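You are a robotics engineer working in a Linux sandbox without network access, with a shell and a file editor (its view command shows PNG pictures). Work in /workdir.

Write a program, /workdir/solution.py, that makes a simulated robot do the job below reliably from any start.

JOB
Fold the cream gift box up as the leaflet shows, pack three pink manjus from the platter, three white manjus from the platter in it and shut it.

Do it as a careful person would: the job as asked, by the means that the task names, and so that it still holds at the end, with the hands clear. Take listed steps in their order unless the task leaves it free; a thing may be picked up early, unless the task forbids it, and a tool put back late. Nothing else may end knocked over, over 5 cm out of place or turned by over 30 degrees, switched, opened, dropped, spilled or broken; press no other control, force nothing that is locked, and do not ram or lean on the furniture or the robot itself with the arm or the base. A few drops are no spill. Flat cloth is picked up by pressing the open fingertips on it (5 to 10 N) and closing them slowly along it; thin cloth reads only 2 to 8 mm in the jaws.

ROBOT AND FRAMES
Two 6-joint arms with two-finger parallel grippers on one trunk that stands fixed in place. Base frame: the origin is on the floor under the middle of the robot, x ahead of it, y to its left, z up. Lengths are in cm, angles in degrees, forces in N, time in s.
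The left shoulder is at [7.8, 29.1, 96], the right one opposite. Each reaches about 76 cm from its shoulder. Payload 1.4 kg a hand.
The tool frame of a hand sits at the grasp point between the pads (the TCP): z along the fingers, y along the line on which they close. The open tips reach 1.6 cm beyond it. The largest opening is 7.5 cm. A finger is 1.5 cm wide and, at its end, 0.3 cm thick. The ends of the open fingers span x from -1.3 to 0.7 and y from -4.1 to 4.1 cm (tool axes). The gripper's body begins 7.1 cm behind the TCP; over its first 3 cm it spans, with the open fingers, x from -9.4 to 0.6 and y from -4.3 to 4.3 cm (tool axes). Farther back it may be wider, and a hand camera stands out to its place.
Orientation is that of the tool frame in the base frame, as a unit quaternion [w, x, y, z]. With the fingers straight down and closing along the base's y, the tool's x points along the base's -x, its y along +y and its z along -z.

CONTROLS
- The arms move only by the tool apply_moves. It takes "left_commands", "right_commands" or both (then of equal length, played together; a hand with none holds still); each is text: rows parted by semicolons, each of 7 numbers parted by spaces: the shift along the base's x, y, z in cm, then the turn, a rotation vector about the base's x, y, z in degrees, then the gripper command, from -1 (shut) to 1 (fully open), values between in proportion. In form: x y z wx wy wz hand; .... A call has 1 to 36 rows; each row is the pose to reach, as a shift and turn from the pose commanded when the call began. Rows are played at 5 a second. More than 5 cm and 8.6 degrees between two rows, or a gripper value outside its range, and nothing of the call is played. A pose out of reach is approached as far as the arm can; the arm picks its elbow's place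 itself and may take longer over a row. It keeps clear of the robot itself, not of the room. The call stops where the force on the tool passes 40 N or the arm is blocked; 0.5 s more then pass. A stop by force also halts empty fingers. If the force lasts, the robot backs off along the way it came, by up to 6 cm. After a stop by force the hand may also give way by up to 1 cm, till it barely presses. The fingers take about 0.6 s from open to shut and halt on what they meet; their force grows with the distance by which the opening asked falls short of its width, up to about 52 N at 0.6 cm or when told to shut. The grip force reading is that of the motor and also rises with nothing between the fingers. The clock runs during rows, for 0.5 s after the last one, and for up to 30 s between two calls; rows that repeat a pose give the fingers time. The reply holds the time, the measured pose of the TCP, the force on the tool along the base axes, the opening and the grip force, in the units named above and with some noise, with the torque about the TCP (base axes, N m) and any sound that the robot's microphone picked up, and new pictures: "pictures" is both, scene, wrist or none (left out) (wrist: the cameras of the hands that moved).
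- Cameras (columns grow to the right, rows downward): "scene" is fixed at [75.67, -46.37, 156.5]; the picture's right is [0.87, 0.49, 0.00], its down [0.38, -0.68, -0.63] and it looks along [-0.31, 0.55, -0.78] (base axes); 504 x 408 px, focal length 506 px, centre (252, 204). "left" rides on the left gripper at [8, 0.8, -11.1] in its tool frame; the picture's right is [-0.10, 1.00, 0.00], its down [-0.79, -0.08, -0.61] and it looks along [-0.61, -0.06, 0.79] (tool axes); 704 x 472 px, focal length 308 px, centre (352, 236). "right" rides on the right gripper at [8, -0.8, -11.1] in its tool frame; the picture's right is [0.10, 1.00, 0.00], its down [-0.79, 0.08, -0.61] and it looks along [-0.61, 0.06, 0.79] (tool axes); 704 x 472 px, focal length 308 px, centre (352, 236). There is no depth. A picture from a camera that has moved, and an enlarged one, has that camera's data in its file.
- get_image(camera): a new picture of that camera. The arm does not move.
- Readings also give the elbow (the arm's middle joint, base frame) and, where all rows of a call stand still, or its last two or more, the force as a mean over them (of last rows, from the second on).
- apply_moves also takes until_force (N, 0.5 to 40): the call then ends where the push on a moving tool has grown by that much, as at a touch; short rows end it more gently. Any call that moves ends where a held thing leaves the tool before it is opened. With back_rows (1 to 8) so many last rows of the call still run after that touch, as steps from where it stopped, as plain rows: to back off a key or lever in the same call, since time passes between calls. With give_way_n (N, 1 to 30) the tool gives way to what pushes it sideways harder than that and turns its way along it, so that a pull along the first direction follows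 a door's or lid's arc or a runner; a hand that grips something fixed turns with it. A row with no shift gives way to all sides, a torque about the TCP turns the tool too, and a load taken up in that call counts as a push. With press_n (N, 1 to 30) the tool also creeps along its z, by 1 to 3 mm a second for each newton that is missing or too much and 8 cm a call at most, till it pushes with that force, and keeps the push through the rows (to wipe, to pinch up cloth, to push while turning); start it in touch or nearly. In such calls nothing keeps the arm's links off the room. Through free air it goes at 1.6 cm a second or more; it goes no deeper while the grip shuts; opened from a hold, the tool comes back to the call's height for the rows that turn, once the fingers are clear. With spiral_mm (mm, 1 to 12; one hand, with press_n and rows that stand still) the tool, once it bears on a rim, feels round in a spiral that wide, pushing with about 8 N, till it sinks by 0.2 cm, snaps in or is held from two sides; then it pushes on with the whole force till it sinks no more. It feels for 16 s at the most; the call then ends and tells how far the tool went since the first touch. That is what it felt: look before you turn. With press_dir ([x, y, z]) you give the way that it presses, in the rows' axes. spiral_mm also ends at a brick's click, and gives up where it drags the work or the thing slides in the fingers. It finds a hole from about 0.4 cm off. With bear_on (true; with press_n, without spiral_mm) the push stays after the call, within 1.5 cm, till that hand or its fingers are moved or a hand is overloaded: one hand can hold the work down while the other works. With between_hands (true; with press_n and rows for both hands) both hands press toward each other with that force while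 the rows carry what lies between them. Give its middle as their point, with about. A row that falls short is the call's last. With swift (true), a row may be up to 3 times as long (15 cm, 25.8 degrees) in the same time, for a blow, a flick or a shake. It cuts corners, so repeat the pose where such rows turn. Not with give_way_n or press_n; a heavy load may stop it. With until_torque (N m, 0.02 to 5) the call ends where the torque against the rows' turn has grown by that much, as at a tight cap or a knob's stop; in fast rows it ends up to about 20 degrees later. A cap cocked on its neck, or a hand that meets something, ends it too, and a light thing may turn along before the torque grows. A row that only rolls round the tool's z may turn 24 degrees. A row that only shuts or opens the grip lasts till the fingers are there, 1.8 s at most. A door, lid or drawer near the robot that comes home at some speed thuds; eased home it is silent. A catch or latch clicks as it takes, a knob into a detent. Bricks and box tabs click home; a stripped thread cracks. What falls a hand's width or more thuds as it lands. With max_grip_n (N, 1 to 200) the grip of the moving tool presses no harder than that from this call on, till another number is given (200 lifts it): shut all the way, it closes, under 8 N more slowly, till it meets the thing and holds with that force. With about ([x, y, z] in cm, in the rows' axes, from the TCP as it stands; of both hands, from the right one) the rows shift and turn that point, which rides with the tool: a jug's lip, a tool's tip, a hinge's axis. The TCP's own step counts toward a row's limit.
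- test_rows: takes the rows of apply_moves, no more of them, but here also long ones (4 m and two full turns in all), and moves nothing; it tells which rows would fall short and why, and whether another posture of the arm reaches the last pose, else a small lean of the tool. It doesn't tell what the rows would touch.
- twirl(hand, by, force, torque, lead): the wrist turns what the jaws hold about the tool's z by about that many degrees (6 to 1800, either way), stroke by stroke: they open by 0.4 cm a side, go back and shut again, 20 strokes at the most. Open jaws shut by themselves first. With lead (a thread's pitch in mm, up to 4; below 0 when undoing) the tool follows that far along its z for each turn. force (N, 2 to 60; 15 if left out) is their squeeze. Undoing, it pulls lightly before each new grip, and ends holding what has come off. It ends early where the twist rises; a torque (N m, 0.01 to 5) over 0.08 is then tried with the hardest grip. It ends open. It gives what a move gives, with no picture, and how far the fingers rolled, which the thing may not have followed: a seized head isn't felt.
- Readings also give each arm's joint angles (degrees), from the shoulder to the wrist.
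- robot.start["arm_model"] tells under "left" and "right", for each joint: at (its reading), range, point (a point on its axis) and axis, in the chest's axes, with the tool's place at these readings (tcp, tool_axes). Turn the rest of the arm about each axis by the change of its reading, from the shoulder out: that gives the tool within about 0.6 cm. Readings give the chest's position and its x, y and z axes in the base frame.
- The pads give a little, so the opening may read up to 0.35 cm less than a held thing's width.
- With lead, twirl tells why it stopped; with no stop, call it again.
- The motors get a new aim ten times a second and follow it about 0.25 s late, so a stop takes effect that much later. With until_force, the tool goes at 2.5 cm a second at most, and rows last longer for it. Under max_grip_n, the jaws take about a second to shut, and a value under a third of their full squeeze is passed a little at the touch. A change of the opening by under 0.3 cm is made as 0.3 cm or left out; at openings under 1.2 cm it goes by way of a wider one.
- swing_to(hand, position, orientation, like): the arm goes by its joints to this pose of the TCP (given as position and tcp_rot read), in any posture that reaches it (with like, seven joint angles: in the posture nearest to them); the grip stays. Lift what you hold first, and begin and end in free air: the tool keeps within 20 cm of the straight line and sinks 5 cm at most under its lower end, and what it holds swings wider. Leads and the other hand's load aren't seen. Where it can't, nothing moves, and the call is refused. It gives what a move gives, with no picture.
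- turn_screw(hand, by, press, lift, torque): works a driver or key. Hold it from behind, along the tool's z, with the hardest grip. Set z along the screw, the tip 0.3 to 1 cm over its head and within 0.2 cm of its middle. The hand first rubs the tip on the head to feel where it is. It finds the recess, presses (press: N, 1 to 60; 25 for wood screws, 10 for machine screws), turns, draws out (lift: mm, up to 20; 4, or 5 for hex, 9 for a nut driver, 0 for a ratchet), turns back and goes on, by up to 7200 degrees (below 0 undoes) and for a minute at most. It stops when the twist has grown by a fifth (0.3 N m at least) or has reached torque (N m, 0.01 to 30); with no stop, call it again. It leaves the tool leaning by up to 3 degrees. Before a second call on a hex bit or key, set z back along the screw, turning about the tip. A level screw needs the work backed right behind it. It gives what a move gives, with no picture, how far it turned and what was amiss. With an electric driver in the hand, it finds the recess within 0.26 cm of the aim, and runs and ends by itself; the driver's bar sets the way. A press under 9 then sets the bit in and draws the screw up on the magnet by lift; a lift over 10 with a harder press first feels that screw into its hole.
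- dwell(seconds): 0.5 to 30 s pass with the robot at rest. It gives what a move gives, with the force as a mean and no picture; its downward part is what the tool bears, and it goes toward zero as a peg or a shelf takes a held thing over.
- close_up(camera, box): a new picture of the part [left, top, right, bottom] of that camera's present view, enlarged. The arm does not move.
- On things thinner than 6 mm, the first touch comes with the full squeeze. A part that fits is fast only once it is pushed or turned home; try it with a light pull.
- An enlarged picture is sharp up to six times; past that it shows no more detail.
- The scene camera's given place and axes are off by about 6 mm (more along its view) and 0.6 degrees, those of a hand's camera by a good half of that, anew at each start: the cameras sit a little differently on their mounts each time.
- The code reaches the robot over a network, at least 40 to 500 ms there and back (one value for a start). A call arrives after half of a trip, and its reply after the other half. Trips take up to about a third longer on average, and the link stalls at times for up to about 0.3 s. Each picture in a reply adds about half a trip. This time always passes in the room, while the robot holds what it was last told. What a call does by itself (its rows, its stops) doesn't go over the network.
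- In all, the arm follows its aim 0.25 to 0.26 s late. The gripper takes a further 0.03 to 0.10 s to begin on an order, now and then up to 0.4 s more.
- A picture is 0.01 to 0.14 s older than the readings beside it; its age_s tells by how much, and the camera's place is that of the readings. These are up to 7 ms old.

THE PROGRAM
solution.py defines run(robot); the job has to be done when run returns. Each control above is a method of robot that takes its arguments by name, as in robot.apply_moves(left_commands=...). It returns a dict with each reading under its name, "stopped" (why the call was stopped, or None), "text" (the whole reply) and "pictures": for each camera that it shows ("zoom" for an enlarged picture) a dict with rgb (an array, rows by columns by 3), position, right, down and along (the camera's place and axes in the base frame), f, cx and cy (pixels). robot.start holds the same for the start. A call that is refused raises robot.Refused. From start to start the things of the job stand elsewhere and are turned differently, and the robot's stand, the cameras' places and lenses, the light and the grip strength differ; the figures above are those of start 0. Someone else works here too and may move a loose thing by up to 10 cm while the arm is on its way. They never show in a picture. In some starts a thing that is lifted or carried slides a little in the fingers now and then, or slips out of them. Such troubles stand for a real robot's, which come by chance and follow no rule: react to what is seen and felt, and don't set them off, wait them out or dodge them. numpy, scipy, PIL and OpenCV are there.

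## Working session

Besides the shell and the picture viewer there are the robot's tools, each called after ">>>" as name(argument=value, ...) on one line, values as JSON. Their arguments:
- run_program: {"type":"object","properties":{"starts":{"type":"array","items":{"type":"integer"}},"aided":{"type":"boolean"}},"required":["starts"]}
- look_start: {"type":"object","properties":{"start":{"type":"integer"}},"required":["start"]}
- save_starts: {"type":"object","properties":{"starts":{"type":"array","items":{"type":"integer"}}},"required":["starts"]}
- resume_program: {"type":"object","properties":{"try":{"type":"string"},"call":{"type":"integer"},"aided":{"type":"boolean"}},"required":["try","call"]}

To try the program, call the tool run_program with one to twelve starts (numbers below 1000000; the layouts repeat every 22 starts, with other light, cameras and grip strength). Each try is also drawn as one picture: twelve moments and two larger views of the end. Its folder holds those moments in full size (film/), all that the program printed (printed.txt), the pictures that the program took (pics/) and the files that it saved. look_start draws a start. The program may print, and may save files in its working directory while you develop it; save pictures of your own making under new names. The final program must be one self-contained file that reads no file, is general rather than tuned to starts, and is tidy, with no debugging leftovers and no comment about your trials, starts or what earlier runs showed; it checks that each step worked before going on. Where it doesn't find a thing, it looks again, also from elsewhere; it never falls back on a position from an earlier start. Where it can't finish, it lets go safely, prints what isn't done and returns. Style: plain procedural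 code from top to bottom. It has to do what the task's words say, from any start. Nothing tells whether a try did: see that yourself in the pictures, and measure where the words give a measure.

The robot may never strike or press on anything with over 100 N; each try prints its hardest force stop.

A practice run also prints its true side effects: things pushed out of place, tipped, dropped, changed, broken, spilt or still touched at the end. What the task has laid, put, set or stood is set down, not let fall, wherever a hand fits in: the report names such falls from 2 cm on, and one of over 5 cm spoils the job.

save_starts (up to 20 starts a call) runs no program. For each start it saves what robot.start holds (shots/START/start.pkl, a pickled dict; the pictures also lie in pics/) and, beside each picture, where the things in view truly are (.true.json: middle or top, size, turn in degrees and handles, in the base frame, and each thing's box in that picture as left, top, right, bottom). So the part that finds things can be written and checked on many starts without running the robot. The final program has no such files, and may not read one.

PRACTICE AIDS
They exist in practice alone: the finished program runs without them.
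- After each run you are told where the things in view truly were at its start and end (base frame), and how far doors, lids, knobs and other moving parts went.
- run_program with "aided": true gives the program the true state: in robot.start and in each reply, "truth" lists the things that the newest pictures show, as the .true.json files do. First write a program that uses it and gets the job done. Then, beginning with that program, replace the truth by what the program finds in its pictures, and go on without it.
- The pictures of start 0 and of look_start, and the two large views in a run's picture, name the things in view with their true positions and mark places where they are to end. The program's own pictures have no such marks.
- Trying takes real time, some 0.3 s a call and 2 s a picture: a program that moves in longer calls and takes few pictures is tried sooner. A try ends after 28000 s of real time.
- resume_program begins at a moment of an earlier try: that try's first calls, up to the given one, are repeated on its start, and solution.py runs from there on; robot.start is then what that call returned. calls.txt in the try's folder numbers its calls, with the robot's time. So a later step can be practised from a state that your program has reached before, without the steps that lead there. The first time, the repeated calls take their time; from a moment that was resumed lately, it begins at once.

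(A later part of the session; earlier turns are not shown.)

```bash
cd /workdir; cat src/6_pack.py; cat dev/hooks.py dev/watch.py
```

```text
# ---------------------------------------------------------------- packing
GRIP_POINT = np.array([-0.25, 0.0, -0.9])
SLOTS = {'pink': [(0, -3.0), (-6.0, -3.0), (6.0, -3.0)], 'white': [(0, 3.2), (-6.0, 3.2), (6.0, 3.2)]}
CARRY_HEIGHT = TABLE + 7.8


def grips(h, centre, gap, touch):
    """Ways to stand over a manju with level jaws, each a path from the carrying height down to it."""
    options = []
    for bearing, pitch in product(range(-90, 91, 15), (-15, 0, 10, 20, 27, 34, 40, 45, 49, 52)):
        ahead = turn(bearing * UP) @ radial(h, centre)
        R = turn(-pitch * cross(UP, ahead)) @ frame(-UP, -ahead)
        p = centre + 0.2 * UP - R @ GRIP_POINT
        path = [way(p + rise * UP, R, gap) for rise in (CARRY_HEIGHT - centre[2], 3, 1.5, 0)]
        options.append((abs(bearing) / 150 + abs(pitch) / 80, h, path, touch))
    return ranked(options, enough=0.8)


def pitch_of(way_in):
    return np.degrees(np.arcsin(-way_in['path'][0]['R'][2, 0]))


def free_places(colour):
    """Places on the floor of the box for a manju, with the cost of each."""
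    inside = [m['at'] for m in S['manjus'] if in_box(m['at'])]
    places = []
    for row in SLOTS:
        for i, (x, y) in enumerate(SLOTS[row]):
            shifts = sorted(product(np.arange(-1, 1.1, 0.5), repeat=2), key=lambda d: np.hypot(*d))
            spots = [W(x + dx, y + dy, 1.7) for dx, dy in shifts if abs(x + dx) < 6.6 and -3.6 < y + dy < 3.8]
            spots = [p for p in spots if all(np.linalg.norm(p - q) > 5.2 for q in inside)]
            if spots:
                places.append((3 * (row != colour) + 0.5 * (i > 0), spots[0]))
    return sorted(places, key=lambda o: o[0])[:3]


def set_down(h, path, above):
    """Lower the manju along a path till it stands, let go of it and rise again."""
    move(speed=1.0, hold=1, **{h: [dict(w, p=w['p'] + above * UP, gap=0.0) for w in path[1:3]]})
    settle(h)
    move(speed=0.5, hold=1, **{h: way(aim(h)[0] - 1.4 * UP)}); show('set', [h])  #S
    held = S['reply'][h + '_finger_gap'] > 3.4
    move(hold=3, **{h: way(gap=path[0]['gap'])})
    move(speed=1.0, options=dict(max_grip_n=200), **{h: [way(aim(h)[0] + 1.5 * UP), path[1], path[0]]})
    if not held:
        raise Trouble('the manju has slipped out')


def transfer(manju):
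    """Take a manju gently, carry it low over the wall and set it down in the box."""
    S['manjus'] = [m for m in S['manjus'] if m is not manju]
    try:
        plans = []
        for h in HANDS:
            picks = grips(h, manju['at'], 5.9 if in_box(manju['at']) else 7.0, ('table', 'platter'))
            for cost, place in free_places(manju['colour']) if picks else ():
                for a, b in product(picks, grips(h, place, 5.7, ('table',))):
                    tilt = abs(pitch_of(a) - pitch_of(b))
                    plans.append((cost + a['cost'] + b['cost'] - 3 * (a['room'] + b['room']) + tilt / 12 + 9 * (tilt > 25),
                                  tilt, a, b, place))
    finally:
        S['manjus'].append(manju)
    if not plans:
        raise NoRoom('the manju is out of reach')
    _, tilt, a, b, place = min(plans, key=lambda o: o[0])
    debug('pack', a, b)  #D
    h, down, over = a['hand'], a['path'], b['path']
    travel(h, down[0]['p'], down[0]['R'], down[0]['gap'])
    move(speed=1.5, hold=1, **{h: down[1]})
    shift = (sight_manju(h, manju) - manju['at']) * [1, 1, 0]
    if np.linalg.norm(shift) > 1.3:
        raise Trouble('the manju has been moved')
    down = [dict(w, p=w['p'] + shift) for w in down]
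    move(speed=1.0, hold=1, **{h: down[1:3]})
    settle(h)
    move(speed=0.7, hold=1, **{h: way(aim(h)[0] + down[3]['p'] - down[2]['p'])}); show('down', [h])  #S
    move(hold=8, options=dict(max_grip_n=3.5), **{h: way(gap=0.0)}); show('grip', [h])  #S
    if not 3.4 < S['reply'][h + '_finger_gap'] < 5.2:
        move(speed=1.5, **{h: [way(gap=down[0]['gap']), way(), way(), down[0]]})
        raise Trouble('the manju is not in the jaws')
    low = down[3]['p'][2] - pose(h)[0][2]
    try:
        move(speed=1.5, spin=5, **{h: [dict(down[0], gap=0.0), dict(over[0], gap=0.0)]})
        confirm_box()
    except Trouble:
        if S['reply'][h + '_finger_gap'] > 3.4:
            move(speed=1.5, spin=5, **{h: dict(down[0], gap=0.0)})
            set_down(h, down, -low)
        raise
    set_down(h, over, 1.6 * np.sin(np.radians(tilt)) - low)
    manju.update(at=place, packed=True)
    try: sight_manju(h, manju)  #D
    except Trouble: pass  #D
    park(h)


def rim_pushes(shift, cost):
    """Ways to push the platter along one of its axes with shut fingers at its rim."""
    centre, axes, half = S['things']['platter']
    ahead, options = unit(shift), []
    for h, offset, pitch, side, roll in product(HANDS, np.arange(-3, 4) * 1.5, (0, 15, 30, 40, 47), (-15, 0, 15), (-45, 0, 45)):
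        p = centre - (np.abs(ahead @ axes) @ half + 0.4) * ahead + offset * cross(UP, ahead)
        R = tool(h, p, pitch, side, roll)
        path = [way(p - 1.6 * ahead + z * UP, R, 0.0, -force * UP) for z, force in ((4, 0), (0.5, 0), (-0.1, 2))]
        if posture(h, p + shift, R) is not None:
            path.append(way(p - 0.1 * UP, R, 0.0, 2.5 * ahead - 2 * UP))
            options.append((cost + abs(offset) / 3 + pitch / 60 + abs(side) / 40 + abs(roll) / 200, h, path, ('table', 'platter')))
    return options


def push_platter(length, cost):
    """Push the platter along the best of its axes, and keep count of how far the hands have moved it."""
    centre, axes, _ = S['things']['platter']
    shifts = [length * d for d in (*axes.T[:2], *-axes.T[:2]) if cost(length * d) < -1]
    shifts = [d for d in shifts if beside_platter(S['box'], d) > 0.5 and ((centre + d) @ BEARING)[1] > S['front'] + 8]
    a = choose([option for d in shifts for option in rim_pushes(d, cost(d))], 'move the platter')
    h, path = a['hand'], a['path']
    ahead = unit(path[3]['p'] - path[2]['p'])
    travel(h, path[0]['p'], path[0]['R'], 0.0)
    move(speed=0.7, hold=1, **{h: path[1:] + [way(path[3]['p'] + length * ahead)]}); show('pushed', [h])  #S
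    move(speed=1.0, **{h: [way(aim(h)[0] - 1.5 * ahead, push=np.zeros(3)), way(path[0]['p'] + length * ahead)]})
    park(h)
    S['things']['platter'] = centre + length * ahead, *S['things']['platter'][1:]
    look()
    S['pushed'] = S['pushed'] + S['things']['platter'][0] - centre


def fetch(manju):
    """Bring the platter a little nearer for a manju on it that lies too far away."""
    def distance(shift):
        return min(from_shoulder(h, manju['at'] + shift) for h in HANDS)

    centre, axes, half = S['things']['platter']
    if distance(0) < 62 or box_distance((manju['at'] - centre) @ axes, half) > 2:
        raise Trouble('there is no room for a hand at the manju')
    push_platter(3.8, lambda shift: distance(shift) - distance(0))


def put_platter_back():
    away = np.linalg.norm(S['pushed'])
    push_platter(np.abs(S['pushed'] @ S['things']['platter'][1]).max(), lambda shift: np.linalg.norm(S['pushed'] + shift) - away)


def pack(colour):
    def left():
        return sorted((m for m in S['manjus'] if m['colour'] == colour and not m['packed']),
                      key=lambda m: (not in_box(m['at']), (m['at'] @ BEARING)[1]))

    def step():
        manju = left()[S['attempt'] // 2 % len(left())]
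        slots = [W(x, y, 1.7) for row in SLOTS.values() for x, y in row]
        if not manju['seen']:
            park(*HANDS, aside=1.0)
        elif np.linalg.norm(slots - manju['at'], axis=1).min() < 0.9:
            manju['packed'] = True
        else:
            try:
                transfer(manju)
            except NoRoom:
                fetch(manju)

    for count in (2, 1, 0):
        persist('pack a %s manju' % colour, lambda: len(left()) <= count, step, (), lambda: bring(20, 32), tries=7)
    persist('put the platter back', lambda: np.linalg.norm(S['pushed']) < 4.4, put_platter_back, ())


# ---------------------------------------------------------------- shutting

def tucking(x, R):
    """Waypoints of a fingertip that bends the flap in and goes down with it behind the front wall."""
    flap, path = angle('lf'), []
    for lid, bend in ((64, flap - 30), (64, flap), (64, (flap + 112) / 2), (64, 112), (70, 112), (75, 108)):
        p, P = on_panel('lf', x, 30.0, bw=90, l=lid, lf=bend)
        p = p - 0.25 * P[:, 2]
        path.append(way(p, R, 0.0, 0.07 * max(0, bend - flap) * unit(W(x, 7.65, 5.3) - p)))
    return path + [way(W(x, -10.5, 7.5), R, 0.0, np.zeros(3))]


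def tuckers(h):
    """Ways for a hand to pin the front wall while the lid comes over, and then to tuck the flap."""
    options = []
    for x, pitch, slant, flip in product((0, 1.5, 3), (0.85, 1.1), (-0.3, 0, 0.3), (-1, 1)):
        R = leaning((slant, pitch, -1), (flip, 0, 0))
        seat = finger(R, UP, W(x, -6.7, 5.3), 1.8, -9 * UP)
        path = [way(seat['p'] + V(0, y, z), R, 1.8, np.zeros(3)) for y, z in ((-2.5, 2.5), (-0.1, 0.8))] + [seat]
        path.append(dict(path[1], p=path[1]['p'] + V(0, -1, 0.4)))
        path += [way(W(x, y, z), R, 0.0, np.zeros(3)) for y, z in ((-10.3, 6.3), (-10.8, 10))]
        options.append((abs(x) / 5 + abs(slant) * 2 + 1.1 - pitch, h, path + tucking(x, R), ('fw', 'wt', 'iw', 'rfe', 'lfe')))
    return options


def astride(x, pitch, flip, lid, force):
    """A waypoint with one open finger behind the back wall and the other on the lid."""
    slope = np.radians(90 - lid)
    R = leaning((pitch, -np.tan(slope + np.arcsin(1.5 * np.cos(slope) / 7.6)), -1), (flip, 0, 0))
    return finger(R, V(0, 1, 0), W(x, 7.85, 4.0), 7.4, force * V(0, -np.sin(slope), -np.cos(slope)), bw=90, l=lid)


def lid_swings():
    """Ways for the left hand to swing the lid over and to end astride its crease."""
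    back, lid = angle('bw'), min(angle('l'), 47)
    states = [dict(bw=a, l=b) for a, b in np.linspace((back, lid), (90, lid + 8), 2 + int(max(0, 90 - back)) // 10)]
    states += [dict(bw=90, l=a) for a in np.linspace(lid + 8, 56, 2 + int(48 - lid) // 10)[1:]]
    depths = [0.5, 2.5, 3, 9.8] if lid < 20 else [7, 7, 7, 9.8]
    options = []
    for x, pitch, lean, flip in product((0, 1.5, 3), (0, 0.2, 0.4, 0.6, 0.8), (0.15, 0.3, 0.5), (-1, 1)):
        path = []
        for state in states:
            total = state['bw'] + state['l']
            edge, P = on_panel('l', x, 27.25, **state)
            fingers = pitch * np.interp(total, [60, 150], [1, 0.6]), -np.interp(total, [30, 80, 146], [lean, 0.55, 0.7]), -1
            R = leaning(fingers, (flip, 0, 0))
            p = touching(R, edge, P[:, 2], P[:, 1], np.interp(total, [20, 70, 115, 146], depths))[0]
            path.append(finger(R, V(0, -1, 0), p, np.interp(total, [100, 146], [0, 7.4]), 1.3 * P[:, 2], **state))
        shutting = [astride(x, 0.6 * pitch, flip, l, force) for l, force in ((64, 1.5), (70, 2), (77, 5), (90, 10))]
        behind = dict(shutting[0], p=shutting[0]['p'] + V(0, 1.6, -0.6), push=-1.5 * UP)
        before = dict(path[0], p=path[0]['p'] + V(0, 2.5, 0), push=np.zeros(3))
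        path = [dict(before, p=before['p'] + 3 * UP), before] + path + [behind] + shutting
        options.append((abs(x) / 10 + pitch + 2 * (0.5 - lean), 'left', path, ('l', 'lf', 'bw')))
    return options


def shut_lid():
    def offset(a, b):
        return abs((a['path'][-1]['p'] - b['path'][-1]['p']) @ V(1, 0, 0))

    def backing(w, tuck):
        return dict(w, push=w['push'] - 0.6 * tuck['push'] * [1, 1, 0])

    a, b = choose_pair(lid_swings(), tuckers, 'shut the lid', offset)
    h, path, k, pin = a['hand'], a['path'], b['hand'], b['path']
    travel(k, pin[0]['p'], pin[0]['R'], pin[0]['gap'], confirm_box)
    move(speed=0.7, hold=1, **{k: pin[1:3]}); show('seat', [k])  #S
    travel(h, path[0]['p'], path[0]['R'], path[0]['gap'])
    move(speed=1.0, **{h: path[1:3]})
    for w in path[3:-3]:
        move(speed=0.7, hold=1, **{h: w})
        if miss(h) @ unit(w['push']) > 1.3:
            raise Trouble('the lid sticks')
    show('lid', [h])  #D
    move(speed=0.7, **{k: pin[3:6]})
    place_box((W(0, -miss(h) @ V(0, 1, 0), 0), S['box'][1]))
    tuck = tucking((pin[2]['p'] - W(0, 0, 0)) @ V(1, 0, 0), pin[2]['R'])
    move(speed=0.5, **{k: tuck[:2]})
    move(speed=0.4, hold=1, **{k: tuck[2:4], h: [backing(path[-4], w) for w in tuck[2:4]]}); show('tuck')  #S
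    move(speed=0.3, hold=1, **{k: tuck[4:6], h: [backing(w, t) for w, t in zip(path[-3:], tuck[4:6])]}); show('in')  #S
    move(speed=0.4, hold=1, **{k: way(push=np.zeros(3)), h: path[-2]})
    move(speed=0.7, **{k: tuck[6]})
    S['angle'].update(bw=90, l=80, lf=95)
    park(k)
    box, S['angle'], _ = glance(S['box'], ('l', 'lf'))
    place_box(box)
    inside = (on_panel('lf', 0, 31.35)[0] - W(0, -7.2, 0)) @ V(0, 1, 0) > 0
    if inside:
        move(speed=0.5, hold=1, **{h: path[-1]})
        move(hold=2, **{h: way(push=-14 * UP)}); show('press', [h])  #S
        call('dwell', seconds=8)
        S['angle'].update(l=90, lf=88)
        move(speed=0.5, **{h: [way(push=np.zeros(3)), way(aim(h)[0] + V(0, 0.5, 4))]})
    else:
        move(speed=0.7, **{h: [dict(w, push=np.zeros(3)) for w in path[-3:-10:-1]] + [way(path[-9]['p'] + V(0, 9, 2))]})
        S['angle'].update(bw=50, l=40, lf=70)
    park(h)
    call('dwell', seconds=5)


def is_shut():
    return angle('bw') > 80 and angle('bw') + angle('l') > 173


# ---------------------------------------------------------------- the job

def run(robot):
    steps = [('find the things and calibrate the arms', survey),
             ('fold the tray', fold_tray),
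             ('fold the back wall, the wings and the flap', fold_lid),
             ('pack the pink manjus', lambda: pack('pink')),
             ('pack the white manjus', lambda: pack('white')),
             ('shut the box', lambda: persist('shut the lid', is_shut, shut_lid, ('bw', 'l', 'lf'), lambda: bring(20, 32), 4))]
    begin(robot)
    steps = resumed(robot, steps)  #D
    for i, (_, step) in enumerate(steps):
        try:
            step()
        except Trouble as trouble:
            withdraw()
            print('Stopped: %s. Not done: %s.' % (trouble, '; '.join(what for what, _ in steps[i:])))
            return
    print('The box is folded, packed and shut.')

# ======== dev helpers
import pickle, os, glob, time
from collections import Counter
np.set_printoptions(precision=2, suppress=True, linewidth=200)
D={'n':0,'T':{},'M':[],'shown':{}}
DRY=globals().get('DRY',False)
_call=call
def note(r):
    t=r.get('truth')
    if t:
        for x in t:
            if 'manju' in x['name']: continue
            k=x['name'].replace('cream gift box','').strip() or 'box'
            if 'now' in x: k=''.join(w[0] for w in k.split())
            D['T'][k]=dict(x,n=D['n'])
        D['M']=[x for x in t if 'manju' in x['name']]
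def call(name,**k):
    r=_call(name,**k); D['n']+=1; note(r)
    if name not in ('close_up','get_image'):
        for l in r['text'].split('\n'):
            if l and not l.startswith(('clock','left_','right_','chest','left joints allow','right joints allow','stops so far')): print('   #',D['n'],l[:200])
    return r
def dump(tag,extra=None):
    if not DRY: pickle.dump(({a:b for a,b in S.items() if a not in('robot','reply')},D,{a:b for a,b in S['reply'].items() if a not in('pictures','truth')},extra),open('%s_%d.pkl'%(tag,D['n']),'wb'))
def resumed(robot,steps):
    if not RESUME or (robot.start['clock']<1 and not DRY): note(robot.start); return steps[:globals().get('LAST',9)]
    for run,n,first in RESUME if isinstance(RESUME,list) else [RESUME]:
        a,b,r,_=pickle.load(open(glob.glob('/workdir/runs/%s/'%run)[0]+'state_%d.pkl'%n,'rb'))
        if np.abs(np.subtract(r['right_joint angles'],robot.start['right_joint angles'])).max()<0.5 and abs(r['clock']-robot.start['clock'])<8: break
    S.update(a); D.update(b); D['shown']={}
    if DRY: S['reply']=r
    return first if isinstance(first,list) else steps[first:]
def tbox():
    b=D['T']['box']; return np.array([b['centre'][0],b['centre'][1],72.0]),turn([0,0,b['yaw']])
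def angles():
    return ' '.join(f"{k}={v['now']:.0f}" for k,v in D['T'].items() if 'now' in v and v['n']==D['n'] and abs(v['now']-D['shown'].get(k,0))>0.9 and not D['shown'].update({k:v['now']}))
def show(tag='',hands=HANDS):
    if DRY: return
    r=S['reply']; o,B=S['box']; s=f"[{D['n']}] {tag}"
    for h in hands:
        p,R=pose(h); a,Ra=aim(h)
        s+=f" {h[0].upper()} {(B.T@(p-o)).round(1)} e{(B.T@(p-a)).round(1)} F{(B.T@r[h+'_contact_force']).round(0)} g{r[h+'_finger_gap']:.1f}"
    b=D['T'].get('box')
    print(re.sub(' +',' ',s).replace('[ ','['),angles(),(f"box{(B.T@(np.array(b['centre'])-o)).round(1)[:2]}{b['yaw']-rotvec(B)[2]:.0f}" if b and b['n']==D['n'] else ''))
def debug(what,*os):
    o,B=S['box']
    print(re.sub(' +',' ',' > '+what+' '+' '.join(f"{a['hand'][0]} c{a['cost']:.1f} {a['why'][1]}{a['why'][0]:.1f} p{(B.T@(a['path'][0]['p']-o)).round(0)} z{(B.T@a['path'][0]['R'][:,2]).round(1)[:2]}" for a in os)).replace('[ ','['),'ap%.1f'%apart(os[0]['balls'],os[1]['balls'][:,-3:]).min() if len(os)>1 and what!='pack' else '')
_ranked=ranked
def ranked(options, enough=1.5, keep=200):
    out=_ranked(options, enough, keep)
    if not out and DRY and globals().get('WHYALL'):
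        c=Counter(); best={}
        for cost,h,path,touch in options[:600]:
            WHY[0]=(0,'reach'); r,_=rate(h,path,touch); k=h[0]+':'+WHY[0][1]; c[k]+=1; best[k]=max(best.get(k,-99),r)
        print('   why',len(out),'of',len(options),*[f'{k} n{n} {best[k]:.1f};' for k,n in c.most_common(6)])
    return out
import builtins
def print(*a,**k):
    if DRY or str(a[0]).startswith(('Stopped','The box is')): builtins.print(*a,**k)
    if not DRY:
        with open('log.txt','a') as f: builtins.print(*a,**k,file=f)

# ======== logs against the truth, and checkpoints
T0=time.time()
def small(view): return {k:v for k,v in view.items() if k not in('tone','picture')}
def seen(kind,view,creases,res,guess):
    box,a,q=res; n=D['n']; b=D['T'].get('box'); o=box[0]@BEARING; s=''
    if b and b['n']==n:
        e=np.array(b['centre'])-box[0]; D.setdefault('e0',e); s=f"e{(e-D['e0'])[:2].round(1)} {b['yaw']-rotvec(box[1])[2]:.0f}"
    tr={k:v['now'] for k,v in D['T'].items() if 'now' in v and v['n']==n}
    if kind=='look' or q<0.65:
        print(re.sub(' +',' ',f" = [{n}] {kind} u{o[0]:.1f} v{o[1]:.1f} {rotvec(box[1])[2]:.0f} q{q:.2f} {s}"),*[f"{k}{a.get(k,0):.0f}"+(f"/{tr[k]:.0f}" if k in tr and abs(tr[k]-a.get(k,0))>2.5 else '') for k in PANELS if k in creases or abs(a.get(k,0)-S['angle'].get(k,0))>2.5 or abs(tr.get(k,a.get(k,0))-a.get(k,0))>4])
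    pickle.dump(dict(kind=kind,view=small(view),creases=creases,prior=dict(S['angle']),guess=guess,res=res,truth=tr,tbox=b if b and b['n']==n else None),open('v_%d.pkl'%n,'wb'))
def seen_food(view,found,h=None):
    e0=D.get('e0',np.zeros(3))*[1,1,0]; M=D['M']
    err=[min([np.linalg.norm(x['centre']-e0-m['at']) for x in M if m['colour'] in x['name']]+[9]) for m in found]
    if h or len(found)<sum(not m['packed'] for m in S['manjus']) or max(err+[0])>0.8 or not S['manjus']: print('   food',D['n'],h or '',np.round(err,1),np.round([m['score'] for m in found]))
    if h or S['angle'].get('bw',0)>10 or not S['manjus']: pickle.dump(dict(view=small(view),M=M,e0=e0,h=h,S={k:S[k] for k in('box','things','manjus','angle')}),open('f_%d.pkl'%D['n'],'wb'))
def checkpoint(): dump('state'); print('   @',D['n'],'cpu %d wall %d'%(time.process_time(),time.time()-T0))
if DRY:
    def look(*c): S['angle']={k:np.float64(v+S['dice'].normal()) for k,v in S['angle'].items()}
    def confirm_box(): pass
    _sp=push_platter
    def push_platter(*a):
        c=S['things']['platter'][0]; _sp(*a); d=S['things']['platter'][0]-c
        for m in S['manjus']:
            if not m['packed']: m['at']=m['at']+d
    def glance(box,c): return box,S['angle'],1
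    def sight_manju(h,m): return m['at']
    def survey():
        S['box']=tbox(); S['manjus']=[dict(colour=x['name'].split()[0],at=np.array(x['centre']),seen=True,packed=False) for x in D['M']]
        c=np.mean([m['at'] for m in S['manjus']],0); S['things']['platter']=(np.array([c[0],c[1],72.4]),BEARING,PLATTER)
        pic=S['robot'].start['pictures']['scene']; globals()['scene_view']=lambda: view_of(pic,*given(pic)); find_bounds()
        print('front',S['front'],'true',(c@BEARING)[1]-24,'back',S['back'])
        park(*HANDS)
        for h in HANDS:
            n=0
            for st in STANCES:
                for w in over_blank(h,*st) if n<5 else (): travel(h,w['p'],w['R'],7.5); n+=1
            print('views',h,n); park(h)
```

```bash
cd /workdir; grep -n "^def \|^[A-Z_]* = " src/4_see.py; sed -n '/^def read_box/,/^def find_manjus/p' src/4_see.py
```

```text
5:def project(view, points):
10:def given(picture):
16:def view_of(picture, axes, eye):
24:def scale_at(view, point):
29:def scene_view(points=None, margin=3.0):
42:def masked(view):
57:def sample(view, layer, points):
63:def hand_view(h):
73:def edge_maps(view, reach):
86:def support(view, maps, points, steps, shifts=np.zeros((1, 3))):
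94:def grid(span, step):
99:def locate(view, outline, place, span, swing, step):
109:def refine(view, drawn, spread, ranges):
143:def shifted(place, x):
147:def along_outline(corners, step=0.6):
161:def card():
177:def panel_at(sheet, points):
182:def box_edges(view, box, angles, without=()):
201:def box_outline(view, box, angles, without=()):
207:def draw(view, points, steps, darkens, shown):
211:def family(names):
220:def bent(angles, name, value):
225:def find_creases(view, maps, box, angles, names, trust):
243:def fit_box(view, box, angles, loose):
253:def read_box(view, box, creases):
265:def corners_of(box, angles=None):
272:def glance(box, creases):
279:def look(*creases):
301:def place_box(box):
309:def confirm_box():
320:PLATTER = np.array([6.9, 10.9, 0.4])
321:MANJU = np.array([(1.9, -1.4), (2.1, -1.1), (2.24, -0.75), (2.3, -0.35), (2.28, 0), (2.17, 0.35), (1.95, 0.7),
325:def in_box(point):
330:def pinkness(rgb):
334:def platter_edges(view, place, grown=(0, 0)):
342:def find_platter(view, place, span, swing):
353:def manju_edges(view, centre):
362:def resting(view, point):
373:def find_manjus(view, centre, span, shaded=False):
395:def match_manjus(found):
406:def look_at_food():
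428:def sight_manju(h, manju):
440:FINGERTIPS = np.array([[0.58, -3.96, 1.58], [0.58, 3.96, 1.58]])
441:STANCES = [(10, 0, 0, 0), (30, 20, 45, -4), (45, 0, 0, 3), (30, -20, -45, 0), (20, 10, -10, 5),
445:def fit_camera(view, box, doubt=1.0, tries=1):
461:def over_blank(h, pitch, side, roll, shift):
473:def note_mount(h, picture):
482:def views_of_blank(h):
499:def fingertip_pixel(red, guess):
512:def calibrate(views):
539:def find_blank(aside):
552:def find_food():
570:def find_bounds():
583:def survey():
def read_box(view, box, creases):
    """What a view shows of the box, when the given creases have been worked on."""
    angles, moved = S['angle'], family(creases)
    box = locate(view, lambda place: box_outline(view, place, angles, moved), box, 2.5, 7, 0.25)
    maps = edge_maps(view, 0.2 * scale_at(view, box[0]))
    angles = find_creases(view, maps, box, angles, creases, 1.0)
    loose = [name for name in PANELS if name in creases or abs(angles.get(name, 0)) > 3]
    for name in loose:
        angles = find_creases(view, maps, box, angles, [name], 1.0 if name in creases else 4.0)
    return fit_box(view, box, angles, loose)


def corners_of(box, angles=None):
    """All corners of the card, were the box at the given place."""
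    poses = panel_poses(S['angle'] if angles is None else angles)
    corners = np.concatenate([np.c_[PANELS[k][3], np.zeros(len(PANELS[k][3]))] @ R.T + t for k, (R, t) in poses.items()])
    return box[0] + corners @ box[1].T


def glance(box, creases):
    """Read the box from a view that has room for it also with the given creases flat."""
    view = scene_view(np.r_[corners_of(box), corners_of(box, {**S['angle'], **dict.fromkeys(creases, 0)})])
    seen('look', view, creases, read_box(view, box, creases), box)  #D
    return read_box(view, box, creases)


def look(*creases):
    """Find the box and the angles of its creases anew: where it should be, else round about; and then the food."""
    found = []
    for attempt, enough in enumerate((0.7, 0.6, 0.55, 0.45)):
        if attempt > 1:
            park(*HANDS, aside=attempt - 2.0)
        box = S['box']
        if attempt:
            view = scene_view()
            box = locate(view, lambda place: [v[::2] for v in box_outline(view, place, S['angle'], family(creases))],
                         box, 8 + 6 * attempt, 60, 0.7)
        found.append(glance(box, creases))
        box, angles, fit = max(found, key=lambda o: o[2])
        if fit > enough:
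            place_box(box)
            S['angle'] = angles
            look_at_food()
            checkpoint()  #D
            return
    raise Trouble('the box is not to be seen')


def place_box(box):
    """Note the box's new place; what is packed goes with it."""
    for manju in S['manjus']:
        if in_box(manju['at']):
            manju['at'] = box[0] + box[1] @ S['box'][1].T @ (manju['at'] - S['box'][0])
    S['box'] = box


def confirm_box():
    """Make sure, shortly before touching it, that the box is still where it was seen."""
    view = scene_view(corners_of(S['box']))
    outline = box_outline(view, S['box'], S['angle'])
    box, _, fit = fit_box(view, S['box'], S['angle'], [])
    seen('confirm', view, (), (box, S['angle'], fit), S['box'])  #D
    if sample(view, 'free', outline[0]).sum() > 60 and (fit < 0.45 or np.abs(corners_of(box) - corners_of(S['box'])).max() > 0.7):
        raise Trouble('the box has been moved')


# ---------------------------------------------------------------- seeing the platter and the manjus
PLATTER = np.array([6.9, 10.9, 0.4])
MANJU = np.array([(1.9, -1.4), (2.1, -1.1), (2.24, -0.75), (2.3, -0.35), (2.28, 0), (2.17, 0.35), (1.95, 0.7),
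                  (1.6, 1.0), (1.15, 1.23), (0.6, 1.37), (0, 1.4)])


def in_box(point):
    x, y, z = (point - S['box'][0]) @ S['box'][1]
    return abs(x) < 10 and abs(y) < 7.5 and z < 5


def pinkness(rgb):
    return (rgb[..., 0] + rgb[..., 2] - 2 * rgb[..., 1]) / (rgb.sum(-1) + 30)


def platter_edges(view, place, grown=(0, 0)):
    """The platter's outline: its foot on the camera's side and its top on the others."""
    points, steps = map(np.array, zip(*along_outline(PLATTER[:2] * [(1, 1), (-1, 1), (-1, -1), (1, -1)])))
    points, steps = points * (1 + np.r_[grown, 0] / PLATTER) @ place[1].T, steps @ place[1].T
    far = dot(cross(steps, UP), view['eye'] - place[0] - points) < 0
    return place[0] + points + np.outer(far, 2 * PLATTER[2] * UP), -steps


def find_platter(view, place, span, swing):
    place = locate(view, lambda place: platter_edges(view, place), place, span, swing, 0.5)
    every = np.ones(len(platter_edges(view, place)[0]), bool)
    x, fit = refine(view, lambda x: draw(view, *platter_edges(view, shifted(place, x), x[3:]), every, every),
                    np.array([0.5, 0.5, 2, 0.3, 0.3]), (8, 5, 3, 2))
    if fit > 0.5:
        centre, axes = shifted(place, x)
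        S['things']['platter'] = centre + PLATTER[2] * UP, axes, PLATTER + np.r_[x[3:], 0]
    return fit > 0.5


def manju_edges(view, centre):
    """The outline of a manju as the camera sees it."""
    axes = frame(centre - view['eye'], view['axes'][:, 0])
    around = turn(np.outer(np.arange(0, 360, 9), UP))[..., 0] @ axes.T
    level = np.hypot(around[:, 0], around[:, 1]) + 1e-6
    radius, height = MANJU[np.argmax(np.c_[level, around[:, 2]] @ MANJU.T, 1)].T
    return centre + around * [1, 1, 0] * (radius / level)[:, None] + np.outer(height, UP), 0.35 * cross(around, axes[:, 2])


def resting(view, point):
    """Where on the line of sight through a point a manju's middle is when it lies on what is there."""
    def at(height):
        return point + (view['eye'] - point) * (TABLE + height + 1.4 - point[2]) / (view['eye'] - point)[2]

    centre, axes, half = S['things']['platter']
    if np.all(np.abs((at(0.8) - centre) @ axes)[:2] < half[:2] + 0.5):
        return at(0.8)
    return at(0.3 if panel_at(card()[0], (at(0.3) - S['box'][0]) @ S['box'][1]) != 255 else 0)


def find_manjus(view, centre, span, shaded=False):
```

```bash
cd /workdir; for k in 7 18; do echo == $k; grep -v '   @\|food\|off \|reset ' runs/080_start$k/log.txt | awk '/tuck flap/{f=1} f' | cut -c1-220 | head -60; done
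```

```text
== 7
 > fold the tuck flap l c0.0 leaflet5.3 p[3. 29. 3.] z[0. -0.1] r c1.8 lbe0.5 p[-0. 17. 0.] z[0.1 0.6] ap0.6
[298] up L [3. 27. 2.3] e[0. -0.4 -0.4] F[-0. 12. 1.] g6.6 lf=31 box[1.1 0.8]0
[301] over L [2.9 23.9 3. ] e[-0.1 -0.3 0.2] F[1. 3. -0.] g3.7 lf=113 box[1.1 0.8]0
 = [308] look u9.3 v28.2 -45 q0.80 e[-0.1 -0.1] 0 lf69
 > fold the right wing l c0.0 lf3.2 p[12. 19. 3.] z[-0.1 0. ] r c2.3 robot0.4 p[-4. 20. 0.] z[0.2 0.7] ap-0.0
   # 314 stopped in row 14 (right hand): the arm was blocked (hand on something outside); the commanded pose is now the measured one
Trying to fold the right wing: the move ended early: stopped in row 14 (right hand): the arm was blocked (hand on something outside); the commanded pose is now the measured one
   # 318 right hand out of reach, approached as far as the arm can: row 8 (row 8: the arm would meet the robot's body; short by 0.4 cm and 0.0 degrees)
 = [322] look u9.4 v27.3 -44 q0.81 e[-0.1 -0.1] 0 rfe88 rlw-0
 > fold the right wing l c0.2 lf3.2 p[12. 19. 3.] z[-0.1 0. ] r c2.4 robot0.2 p[-5. 20. 0.] z[0.2 0.7] ap-0.2
   # 328 stopped in row 15 (right hand): the arm was blocked (hand on something outside); the commanded pose is now the measured one
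Trying to fold the right wing: the move ended early: stopped in row 15 (right hand): the arm was blocked (hand on something outside); the commanded pose is now the measured one
   # 332 right hand out of reach, approached as far as the arm can: row 4 (row 4: the arm would meet the robot's body; short by 0.6 cm and 0.0 degrees)
   # 333 right hand out of reach, approached as far as the arm can: row 1 (row 1: the arm would meet the robot's body; short by 0.9 cm and 0.0 degrees)
   # 334 right hand out of reach, approached as far as the arm can: row 1 (row 1: the arm would meet the robot's body; short by 1.0 cm and 0.0 degrees)
   # 335 right hand out of reach, approached as far as the arm can: row 1 (row 1: the arm would meet the robot's body; short by 1.0 cm and 0.0 degrees)
   # 336 right hand out of reach, approached as far as the arm can: row 1 (row 1: the arm would meet the robot's body; short by 1.0 cm and 0.0 degrees)
 = [340] look u9.4 v26.1 -43 q0.80 e[-0.1 -0.2] -0 rlw-0
 > move the box l c0.0 base2.9 p[10. 3. 7.] z[0. 0.] 
[346] moved L [10.4 4.3 3.1] e[-0. -0.2 -0.3] F[-1. -0. -2.] g0.2  box[1.2 2.6]-1
 = [349] look u9.4 v27.9 -45 q0.79 e[-0.1 -0.1] 1 rfe84
 > fold the right wing l c0.4 lf3.2 p[12. 19. 3.] z[-0.1 -0. ] r c2.4 robot-0.1 p[-5. 20. 0.] z[0.2 0.7] ap0.3
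   # 355 stopped in row 15 (right hand): the arm was blocked (hand on something outside); the commanded pose is now the measured one
Trying to fold the right wing: the move ended early: stopped in row 15 (right hand): the arm was blocked (hand on something outside); the commanded pose is now the measured one
   # 359 right hand out of reach, approached as far as the arm can: row 5 (row 5: the arm would meet the robot's body; short by 0.6 cm and 0.0 degrees)
   # 360 right hand out of reach, approached as far as the arm can: row 1 (row 1: the arm would meet the robot's body; short by 0.7 cm and 0.0 degrees)
   # 361 right hand out of reach, approached as far as the arm can: row 1 (row 1: the arm would meet the robot's body; short by 1.1 cm and 0.0 degrees)
   # 362 right hand out of reach, approached as far as the arm can: row 1 (row 1: the arm would meet the robot's body; short by 1.0 cm and 0.0 degrees)
 = [366] look u9.3 v26.6 -43 q0.81 e[-0. -0.1] 0 rfe89 rlw-0
 > fold the right wing l c0.9 lf3.2 p[12. 19. 3.] z[-0.1 -0. ] r c2.2 robot0.8 p[-7. 15. 0.] z[-0.2 0.7] ap0.5
   # 372 stopped in row 15 (right hand): the arm was blocked (hand on something outside); the commanded pose is now the measured one
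Trying to fold the right wing: the move ended early: stopped in row 15 (right hand): the arm was blocked (hand on something outside); the commanded pose is now the measured one
 = [380] look u9.6 v25.9 -42 q0.81 e[-0. -0.1] 0 rlw-0
 > move the box l c0.0 base2.9 p[10. 3. 7.] z[0. 0.] 
[386] moved L [9.9 4.4 3.3] e[-0.3 -0.2 -0.1] F[-0. -0. -1.] g0.2  box[0.7 2.8]-3
 = [389] look u9.0 v28.0 -45 q0.81 e[-0.1 -0.1] -0
 > fold the right wing l c0.3 lf3.2 p[12. 19. 3.] z[-0.1 0. ] r c2.7 robot-0.1 p[-4. 17. 0.] z[-0. 0.7] ap0.2
   # 395 stopped in row 15 (right hand): the arm was blocked (hand on something outside); the commanded pose is now the measured one
Trying to fold the right wing: the move ended early: stopped in row 15 (right hand): the arm was blocked (hand on something outside); the commanded pose is now the measured one
 = [403] look u9.0 v27.3 -44 q0.81 e[-0.1 -0.1] 0 rlw-0
Stopped: could not fold the right wing. Not done: fold the back wall, the wings and the flap; pack the pink manjus; pack the white manjus; shut the box.
== 18
 > fold the tuck flap l c2.0 lf6.4 p[-6. 29. 3.] z[0.2 -0.1] r c2.4 rbe1.1 p[-3. 19. 0.] z[-0.2 0.7] ap1.2
Trying to fold the tuck flap: the left hand is held up
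 = [316] look u9.4 v31.6 -45 q0.74 e[-0.1 -0. ] 0 lfe83/90 lf-1
 > fold the tuck flap l c2.0 lf6.4 p[-6. 29. 3.] z[0.2 -0.1] r c2.6 rbe1.1 p[-3. 19. 0.] z[-0.2 0.7] ap1.2
   # 322 stopped in row 15 (right hand): the arm was blocked; the commanded pose is now the measured one
Trying to fold the tuck flap: the move ended early: stopped in row 15 (right hand): the arm was blocked; the commanded pose is now the measured one
 = [329] look u9.6 v30.1 -45 q0.74 e[-0. -0.1] -0 lfe84/90 fw90 lf-1
 > move the box l c0.0 base2.9 p[10. 3. 7.] z[0. 0.] 
[335] moved L [9.7 4.1 3.1] e[-0.3 -0.2 -0.3] F[-1. -0. -0.] g0.2  box[0.2 1.6]-0
 = [338] look u8.9 v31.4 -45 q0.76 e[-0.1 -0.1] -0 lfe86/90
 > fold the tuck flap l c0.6 lf7.0 p[0. 29. 3.] z[-0. -0.1] r c1.7 rbe0.1 p[6. 18. 0.] z[-0.1 0.6] ap-0.2
[346] up L [0. 27.2 2.1] e[0. -0.2 -0.6] F[-1. 11. 1.] g6.6 lf=27 box[0.9 0.2]-0
[349] over L [0.1 24.1 3. ] e[0.1 -0.2 0.2] F[-0. 3. 1.] g4.0 lf=107 box[0.9 0.2]-0
 = [355] look u9.0 v31.6 -44 q0.78 e[-0.1 -0.1] 0 lfe84/90 lf68/64
 > fold the right wing l c1.0 lf4.3 p[12. 19. 3.] z[-0.1 0.1] r c2.5 robot-0.3 p[-4. 15. 0.] z[-0. 0.7] ap0.8
Trying to fold the right wing: the left hand is held up
 = [372] look u8.8 v31.5 -44 q0.72 e[-0.1 -0.1] -0 lfe84/90 fw81 wt52 rlw-0
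Trying to fold the right wing: no room to fold the right wing
 = [374] look u8.8 v31.5 -44 q0.74 e[-0.1 -0.1] -0 lfe84/90 wt65 rlw-0
 > move the box l c0.0 base2.9 p[10. 3. 7.] z[0. 0.] 
[380] moved L [10.9 2.5 3.1] e[0.1 -0.2 -0.3] F[-3. -1. 0.] g0.2  box[1.3 0.3]-1
 = [383] look u9.3 v31.6 -45 q0.78 e[-0.1 -0. ] 0 lfe83/90 wt55
Trying to fold the right wing: no room to fold the right wing
 = [385] look u9.3 v31.6 -45 q0.79 e[-0.1 -0. ] 0 lfe83/90 rlw-0
Trying to fold the right wing: no room to fold the right wing
 = [387] look u9.3 v31.6 -45 q0.79 e[-0.1 -0. ] 0 lfe83/90 rlw-0
Trying to fold the right wing: no room to fold the right wing
 = [389] look u9.4 v31.6 -45 q0.79 e[-0.1 -0. ] 0 lfe83/90 rlw-0
Stopped: could not fold the right wing. Not done: fold the back wall, the wings and the flap; pack the pink manjus; pack the white manjus; shut the box.
```

```bash
cd /workdir; for r in runs/07[35]_start* runs/080_start*; do grep -v '   @\|food\|off \|reset ' $r/log.txt | awk -v r=$(basename $r) '/> fold the (left side|right side|right wing|left wing|tuck flap)/{ if(s) print r, s, "::", res; s=$0; res=""; n=0; next} s&&n<4{n++; if($0~/held up/) res=res" HELD"; else if($0~/blocked/&&$0~/#/) res=res" BLOCK"; else if($0~/ up /){match($0,/(ls|rs|lf|rlw|llw)=[-0-9]+/); res=res" up:"substr($0,RSTART,RLENGTH)} else if($0~/ look /){match($0,/u[-0-9.]+ v[-0-9.]+/); res=res" "substr($0,RSTART,RLENGTH); n=9}} END{if(s) print r,s,"::",res}'; done | sed -e 's/ > fold the//' -e 's/c[0-9.]* [a-z]*[-0-9.]* //g' -e 's/_start/_/' -e 's/\. / /g' | sort -k2,3 -s | cut -c1-130 | awk '{k=$2" "$3; c[k]++; if(k!="right side"||c[k]<6) print}'
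```

```text
073_0  left side l p[-13 -0 3.] z[0.1 0 ] r p[6 -0 0.] z[-0 0.4] ::  up:ls=33 u16.8 v40.1
073_0  left side l p[-11 0 7.] z[0.1 0 ] r p[6 -2 0.] z[-0 0.3] ::  u22.2 v40.0
073_1  left side l p[-13 0 3.] z[0.1 -0 ] r p[6 -0 0.] z[-0.1 0.4] ::  up:ls=32 u14.0 v39.5
073_13  left side l p[-13 2 3.] z[0.1 -0 ] r p[6 3 0.] z[-0 0.4] ::  up:ls=32 u15.0 v37.2
073_13  left side l p[-11 0 7.] z[0.1 0 ] r p[6 -2 0.] z[0 0.3] ::  u21.7 v37.4
073_2  left side l p[-13 0 3.] z[0.1 -0 ] r p[6 -0 0.] z[-0.2 0.3] ::  up:ls=29 u21.5 v38.6
073_2  left side l p[-11 0 7.] z[0.1 -0 ] r p[6 -3 0.] z[0 0.3] ::  u21.4 v39.0
073_4  left side l p[-13 4 3.] z[0.1 0 ] r p[6 3 0.] z[-0.1 0.4] ::  up:ls=36 u9.2 v39.1
073_4  left side l p[-11 -0 7.] z[0.1 0 ] r p[6 -2 0.] z[-0 0.3] ::  u22.1 v39.8
073_9  left side l p[-13 2 3.] z[0.1 0 ] r p[6 3 0.] z[-0.3 0.4] ::  HELD u14.0 v36.9
073_9  left side l p[-13 4 4.] z[0.2 0 ] r p[6 2 0.] z[-0 0.4] ::  u14.1 v36.9
073_9  left side l p[-11 0 7.] z[0.1 -0 ] r p[6 -0 0.] z[-0.2 0.3] ::  u21.3 v37.0
075_0  left side l p[-13 -0 3.] z[0.1 0 ] r p[6 -0 0.] z[-0.3 0.2] ap1.7 ::  up:ls=32 u16.7 v40.2
075_1  left side l p[-13 -0 3.] z[0.1 -0 ] r p[6 -0 0.] z[-0.1 0.4] ap1.5 ::  up:ls=33 u14.0 v39.5
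075_16  left side l p[-13 -0 3.] z[0.1 0 ] r p[6 -0 0.] z[-0.1 0.4] ap2.2 ::  up:ls=29 u20.5 v39.8
075_2  left side l p[-13 -0 3.] z[0.1 -0 ] r p[6 -0 0.] z[-0.2 0.4] ap1.8 ::  up:ls=32 u21.5 v38.7
075_20  left side l p[-13 6 3.] z[0.1 0 ] r p[6 5 0.] z[-0.4 0.7] ap1.8 ::  BLOCK u4.1 v44.4
075_20  left side l p[-13 6 3.] z[0.1 0 ] r p[6 2 0.] z[-0.2 0.6] ap1.0 ::  BLOCK u4.1 v43.5
075_20  left side l p[-13 6 3.] z[0.1 -0 ] r p[6 5 0.] z[-0 0.7] ap2.9 ::  BLOCK u3.9 v43.2
075_4  left side l p[-13 4 3.] z[0.1 0 ] r p[6 2 0.] z[-0.1 0.4] ap2.8 ::  up:ls=34 u9.1 v39.1
075_6  left side l p[-13 6 3.] z[0.1 -0 ] r p[6 5 0.] z[-0.2 0.4] ap1.2 ::  up:ls=33 u5.5 v39.8
075_7  left side l p[-13 6 3.] z[0.1 -0 ] r p[6 5 0.] z[-0.1 0.4] ap1.6 ::  up:ls=32 u8.9 v36.9
080_16  left side l p[-13 -0 3.] z[0.1 -0 ] r p[6 0 0.] z[-0.1 0.4] ap2.3 ::  up:ls=27 u20.5 v39.8
080_18  left side l p[-13 -0 3.] z[0.1 0 ] r p[6 0 0.] z[-0.3 0.4] ap3.4 ::  up:ls=34 u16.2 v38.3
080_18  left side l p[-11 -0 7.] z[0.1 -0 ] r p[6 -0 0.] z[-0 0.4] ap1.2 ::  u19.5 v39.3
080_2  left side l p[-13 -0 3.] z[0.1 -0 ] r p[6 -0 0.] z[-0.2 0.4] ap1.8 ::  up:ls=31 u21.5 v38.6
080_20  left side l p[-13 6 3.] z[0.1 -0 ] r p[6 5 0.] z[-0.4 0.4] ap1.9 ::  up:ls=36 u10.5 v39.2
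080_3  left side l p[-13 0 3.] z[0.1 0 ] r p[6 -0 0.] z[-0.3 0.2] ap3.4 ::  up:ls=35 u17.0 v38.5
080_4  left side l p[-13 4 3.] z[0.1 -0 ] r p[6 2 0.] z[-0.1 0.4] ap2.8 ::  HELD u9.1 v39.1
080_4  left side l p[-13 4 4.] z[0.2 -0 ] r p[3 2 0.] z[-0.1 0.4] ap1.2 ::  u9.1 v39.1
080_7  left side l p[-13 6 3.] z[0.1 -0 ] r p[6 5 0.] z[-0.1 0.4] ap1.6 ::  up:ls=33 u8.9 v36.9
080_9  left side l p[-13 2 3.] z[0.1 0 ] r p[6 3 0.] z[-0.3 0.4] ap2.0 ::  HELD u14.2 v36.9
080_9  left side l p[-13 2 3.] z[0.1 0 ] r p[6 3 0.] z[-0.3 0.4] ap2.1 ::  up:ls=42 u14.2 v36.9
075_0  left wing l p[-12 19 3.] z[0.1 0 ] r p[2 18 0.] z[-0.1 0.6] ap1.9 ::  up:llw=33 u9.2 v28.8
080_16  left wing l p[-12 19 3.] z[0.1 -0 ] r p[7 18 0.] z[-0.1 0.4] ap1.0 ::  up:llw=30 u9.0 v28.4
080_2  left wing l p[-12 19 3.] z[0.1 0 ] r p[2 17 0.] z[-0.1 0.6] ap1.3 ::  up:llw=32 u9.2 v29.0
080_4  left wing l p[-12 19 3.] z[0.1 -0 ] r p[2 17 0.] z[-0.1 0.6] ap1.1 ::  up:llw=34 u9.5 v28.6
073_0  right side r p[13 -6 3.] z[-0.1 -0 ] l p[-3 -2 0.] z[0.4 0.1] ::  up:ls=82 u17.5 v36.5
073_0  right side r p[10 -6 7.] z[-0.1 0.2] l p[-6 -5 0.] z[0 0.] ::  u22.2 v40.0
073_1  right side r p[13 -4 3.] z[-0.1 0.1] l p[-3 -2 0.] z[0.4 0.1] ::  up:ls=83 u17.5 v36.2
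073_13  right side r p[13 -6 3.] z[-0.1 0 ] l p[-6 -5 0.] z[0.3 0.1] ::  up:ls=82 u17.5 v36.0
073_13  right side r p[11 -6 7.] z[-0.1 0.1] l p[-6 -3 0.] z[0 0.] ::  u21.7 v37.4
075_0  right wing l p[12 19 3.] z[-0.1 0 ] r p[-4 18 0.] z[-0 0.7] ap0.1 ::  up:lf=68 u9.2 v28.6
080_16  right wing l p[12 19 3.] z[-0.1 0 ] r p[-7 18 0.] z[-0.1 0.7] ap1.5 ::  up:lf=68 u9.1 v28.2
080_18  right wing l p[12 19 3.] z[-0.1 0.1] r p[-4 15 0.] z[-0 0.7] ap0.8 ::  HELD u8.8 v31.5
080_2  right wing l p[12 19 3.] z[-0.1 0 ] r p[-4 17 0.] z[-0 0.7] ap0.2 ::  up:lf=66 u9.3 v28.5
080_20  right wing l p[12 19 3.] z[-0.1 0 ] r p[-4 20 0.] z[0.2 0.7] ap0.2 ::  BLOCK u9.6 v27.5
080_20  right wing l p[12 19 3.] z[-0.1 0 ] r p[-4 19 0.] z[-0 0.7] ap-0.0 ::  BLOCK u9.8 v26.4
080_20  right wing l p[12 19 3.] z[-0.1 0 ] r p[-4 19 0.] z[0.2 0.7] ap0.2 ::  BLOCK
080_20  right wing l p[12 19 3.] z[-0.1 0 ] r p[-7 17 0.] z[-0.2 0.5] ap-0.3 ::  BLOCK u10.1 v25.8
080_20  right wing l p[12 19 3.] z[-0.1 -0 ] r p[-5 19 0.] z[0.2 0.7] ap0.1 ::  BLOCK
080_4  right wing l p[12 19 3.] z[-0.1 0 ] r p[-5 19 0.] z[0.2 0.7] ap-0.3 ::  up:lf=62 u9.4 v28.6
080_7  right wing l p[12 19 3.] z[-0.1 0 ] r p[-4 20 0.] z[0.2 0.7] ap-0.0 ::  BLOCK u9.4 v27.3
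080_7  right wing l p[12 19 3.] z[-0.1 0 ] r p[-5 20 0.] z[0.2 0.7] ap-0.2 ::  BLOCK
080_7  right wing l p[12 19 3.] z[-0.1 -0 ] r p[-5 20 0.] z[0.2 0.7] ap0.3 ::  BLOCK
080_7  right wing l p[12 19 3.] z[-0.1 -0 ] r p[-7 15 0.] z[-0.2 0.7] ap0.5 ::  BLOCK u9.6 v25.9
080_7  right wing l p[12 19 3.] z[-0.1 0 ] r p[-4 17 0.] z[-0 0.7] ap0.2 ::  BLOCK u9.0 v27.3
075_0  tuck flap l p[-3 29 3.] z[-0 -0.1] r p[-0 17 0.] z[-0.1 0.6] ap-0.2 ::  up:lf=32 u9.3 v28.6
080_16  tuck flap l p[-6 29 3.] z[-0 -0.1] r p[-6 18 0.] z[-0.2 0.7] ap-0.1 ::  up:ls=89 u9.5 v28.2
080_18  tuck flap l p[-6 29 3.] z[0.2 -0.1] r p[-3 19 0.] z[-0.2 0.7] ap1.2 ::  HELD u9.4 v31.6
080_18  tuck flap l p[-6 29 3.] z[0.2 -0.1] r p[-3 19 0.] z[-0.2 0.7] ap1.2 ::  BLOCK u9.6 v30.1
080_18  tuck flap l p[0 29 3.] z[-0 -0.1] r p[6 18 0.] z[-0.1 0.6] ap-0.2 ::  up:lf=27 u9.0 v31.6
080_2  tuck flap l p[-0 29 3.] z[0 -0.1] r p[3 17 0.] z[-0.1 0.6] ap-0.1 ::  up:lf=27 u9.5 v28.5
080_20  tuck flap l p[3 29 3.] z[0 -0.1] r p[0 18 0.] z[0.3 0.7] ap0.9 ::  up:ls=89 u9.2 v28.4
080_4  tuck flap l p[-6 29 3.] z[0 -0.1] r p[-3 17 0.] z[-0.2 0.5] ap-0.1 ::  up:ls=89 u9.5 v28.3
080_7  tuck flap l p[3 29 3.] z[0 -0.1] r p[-0 17 0.] z[0.1 0.6] ap0.6 ::  up:lf=31 u9.3 v28.2
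```

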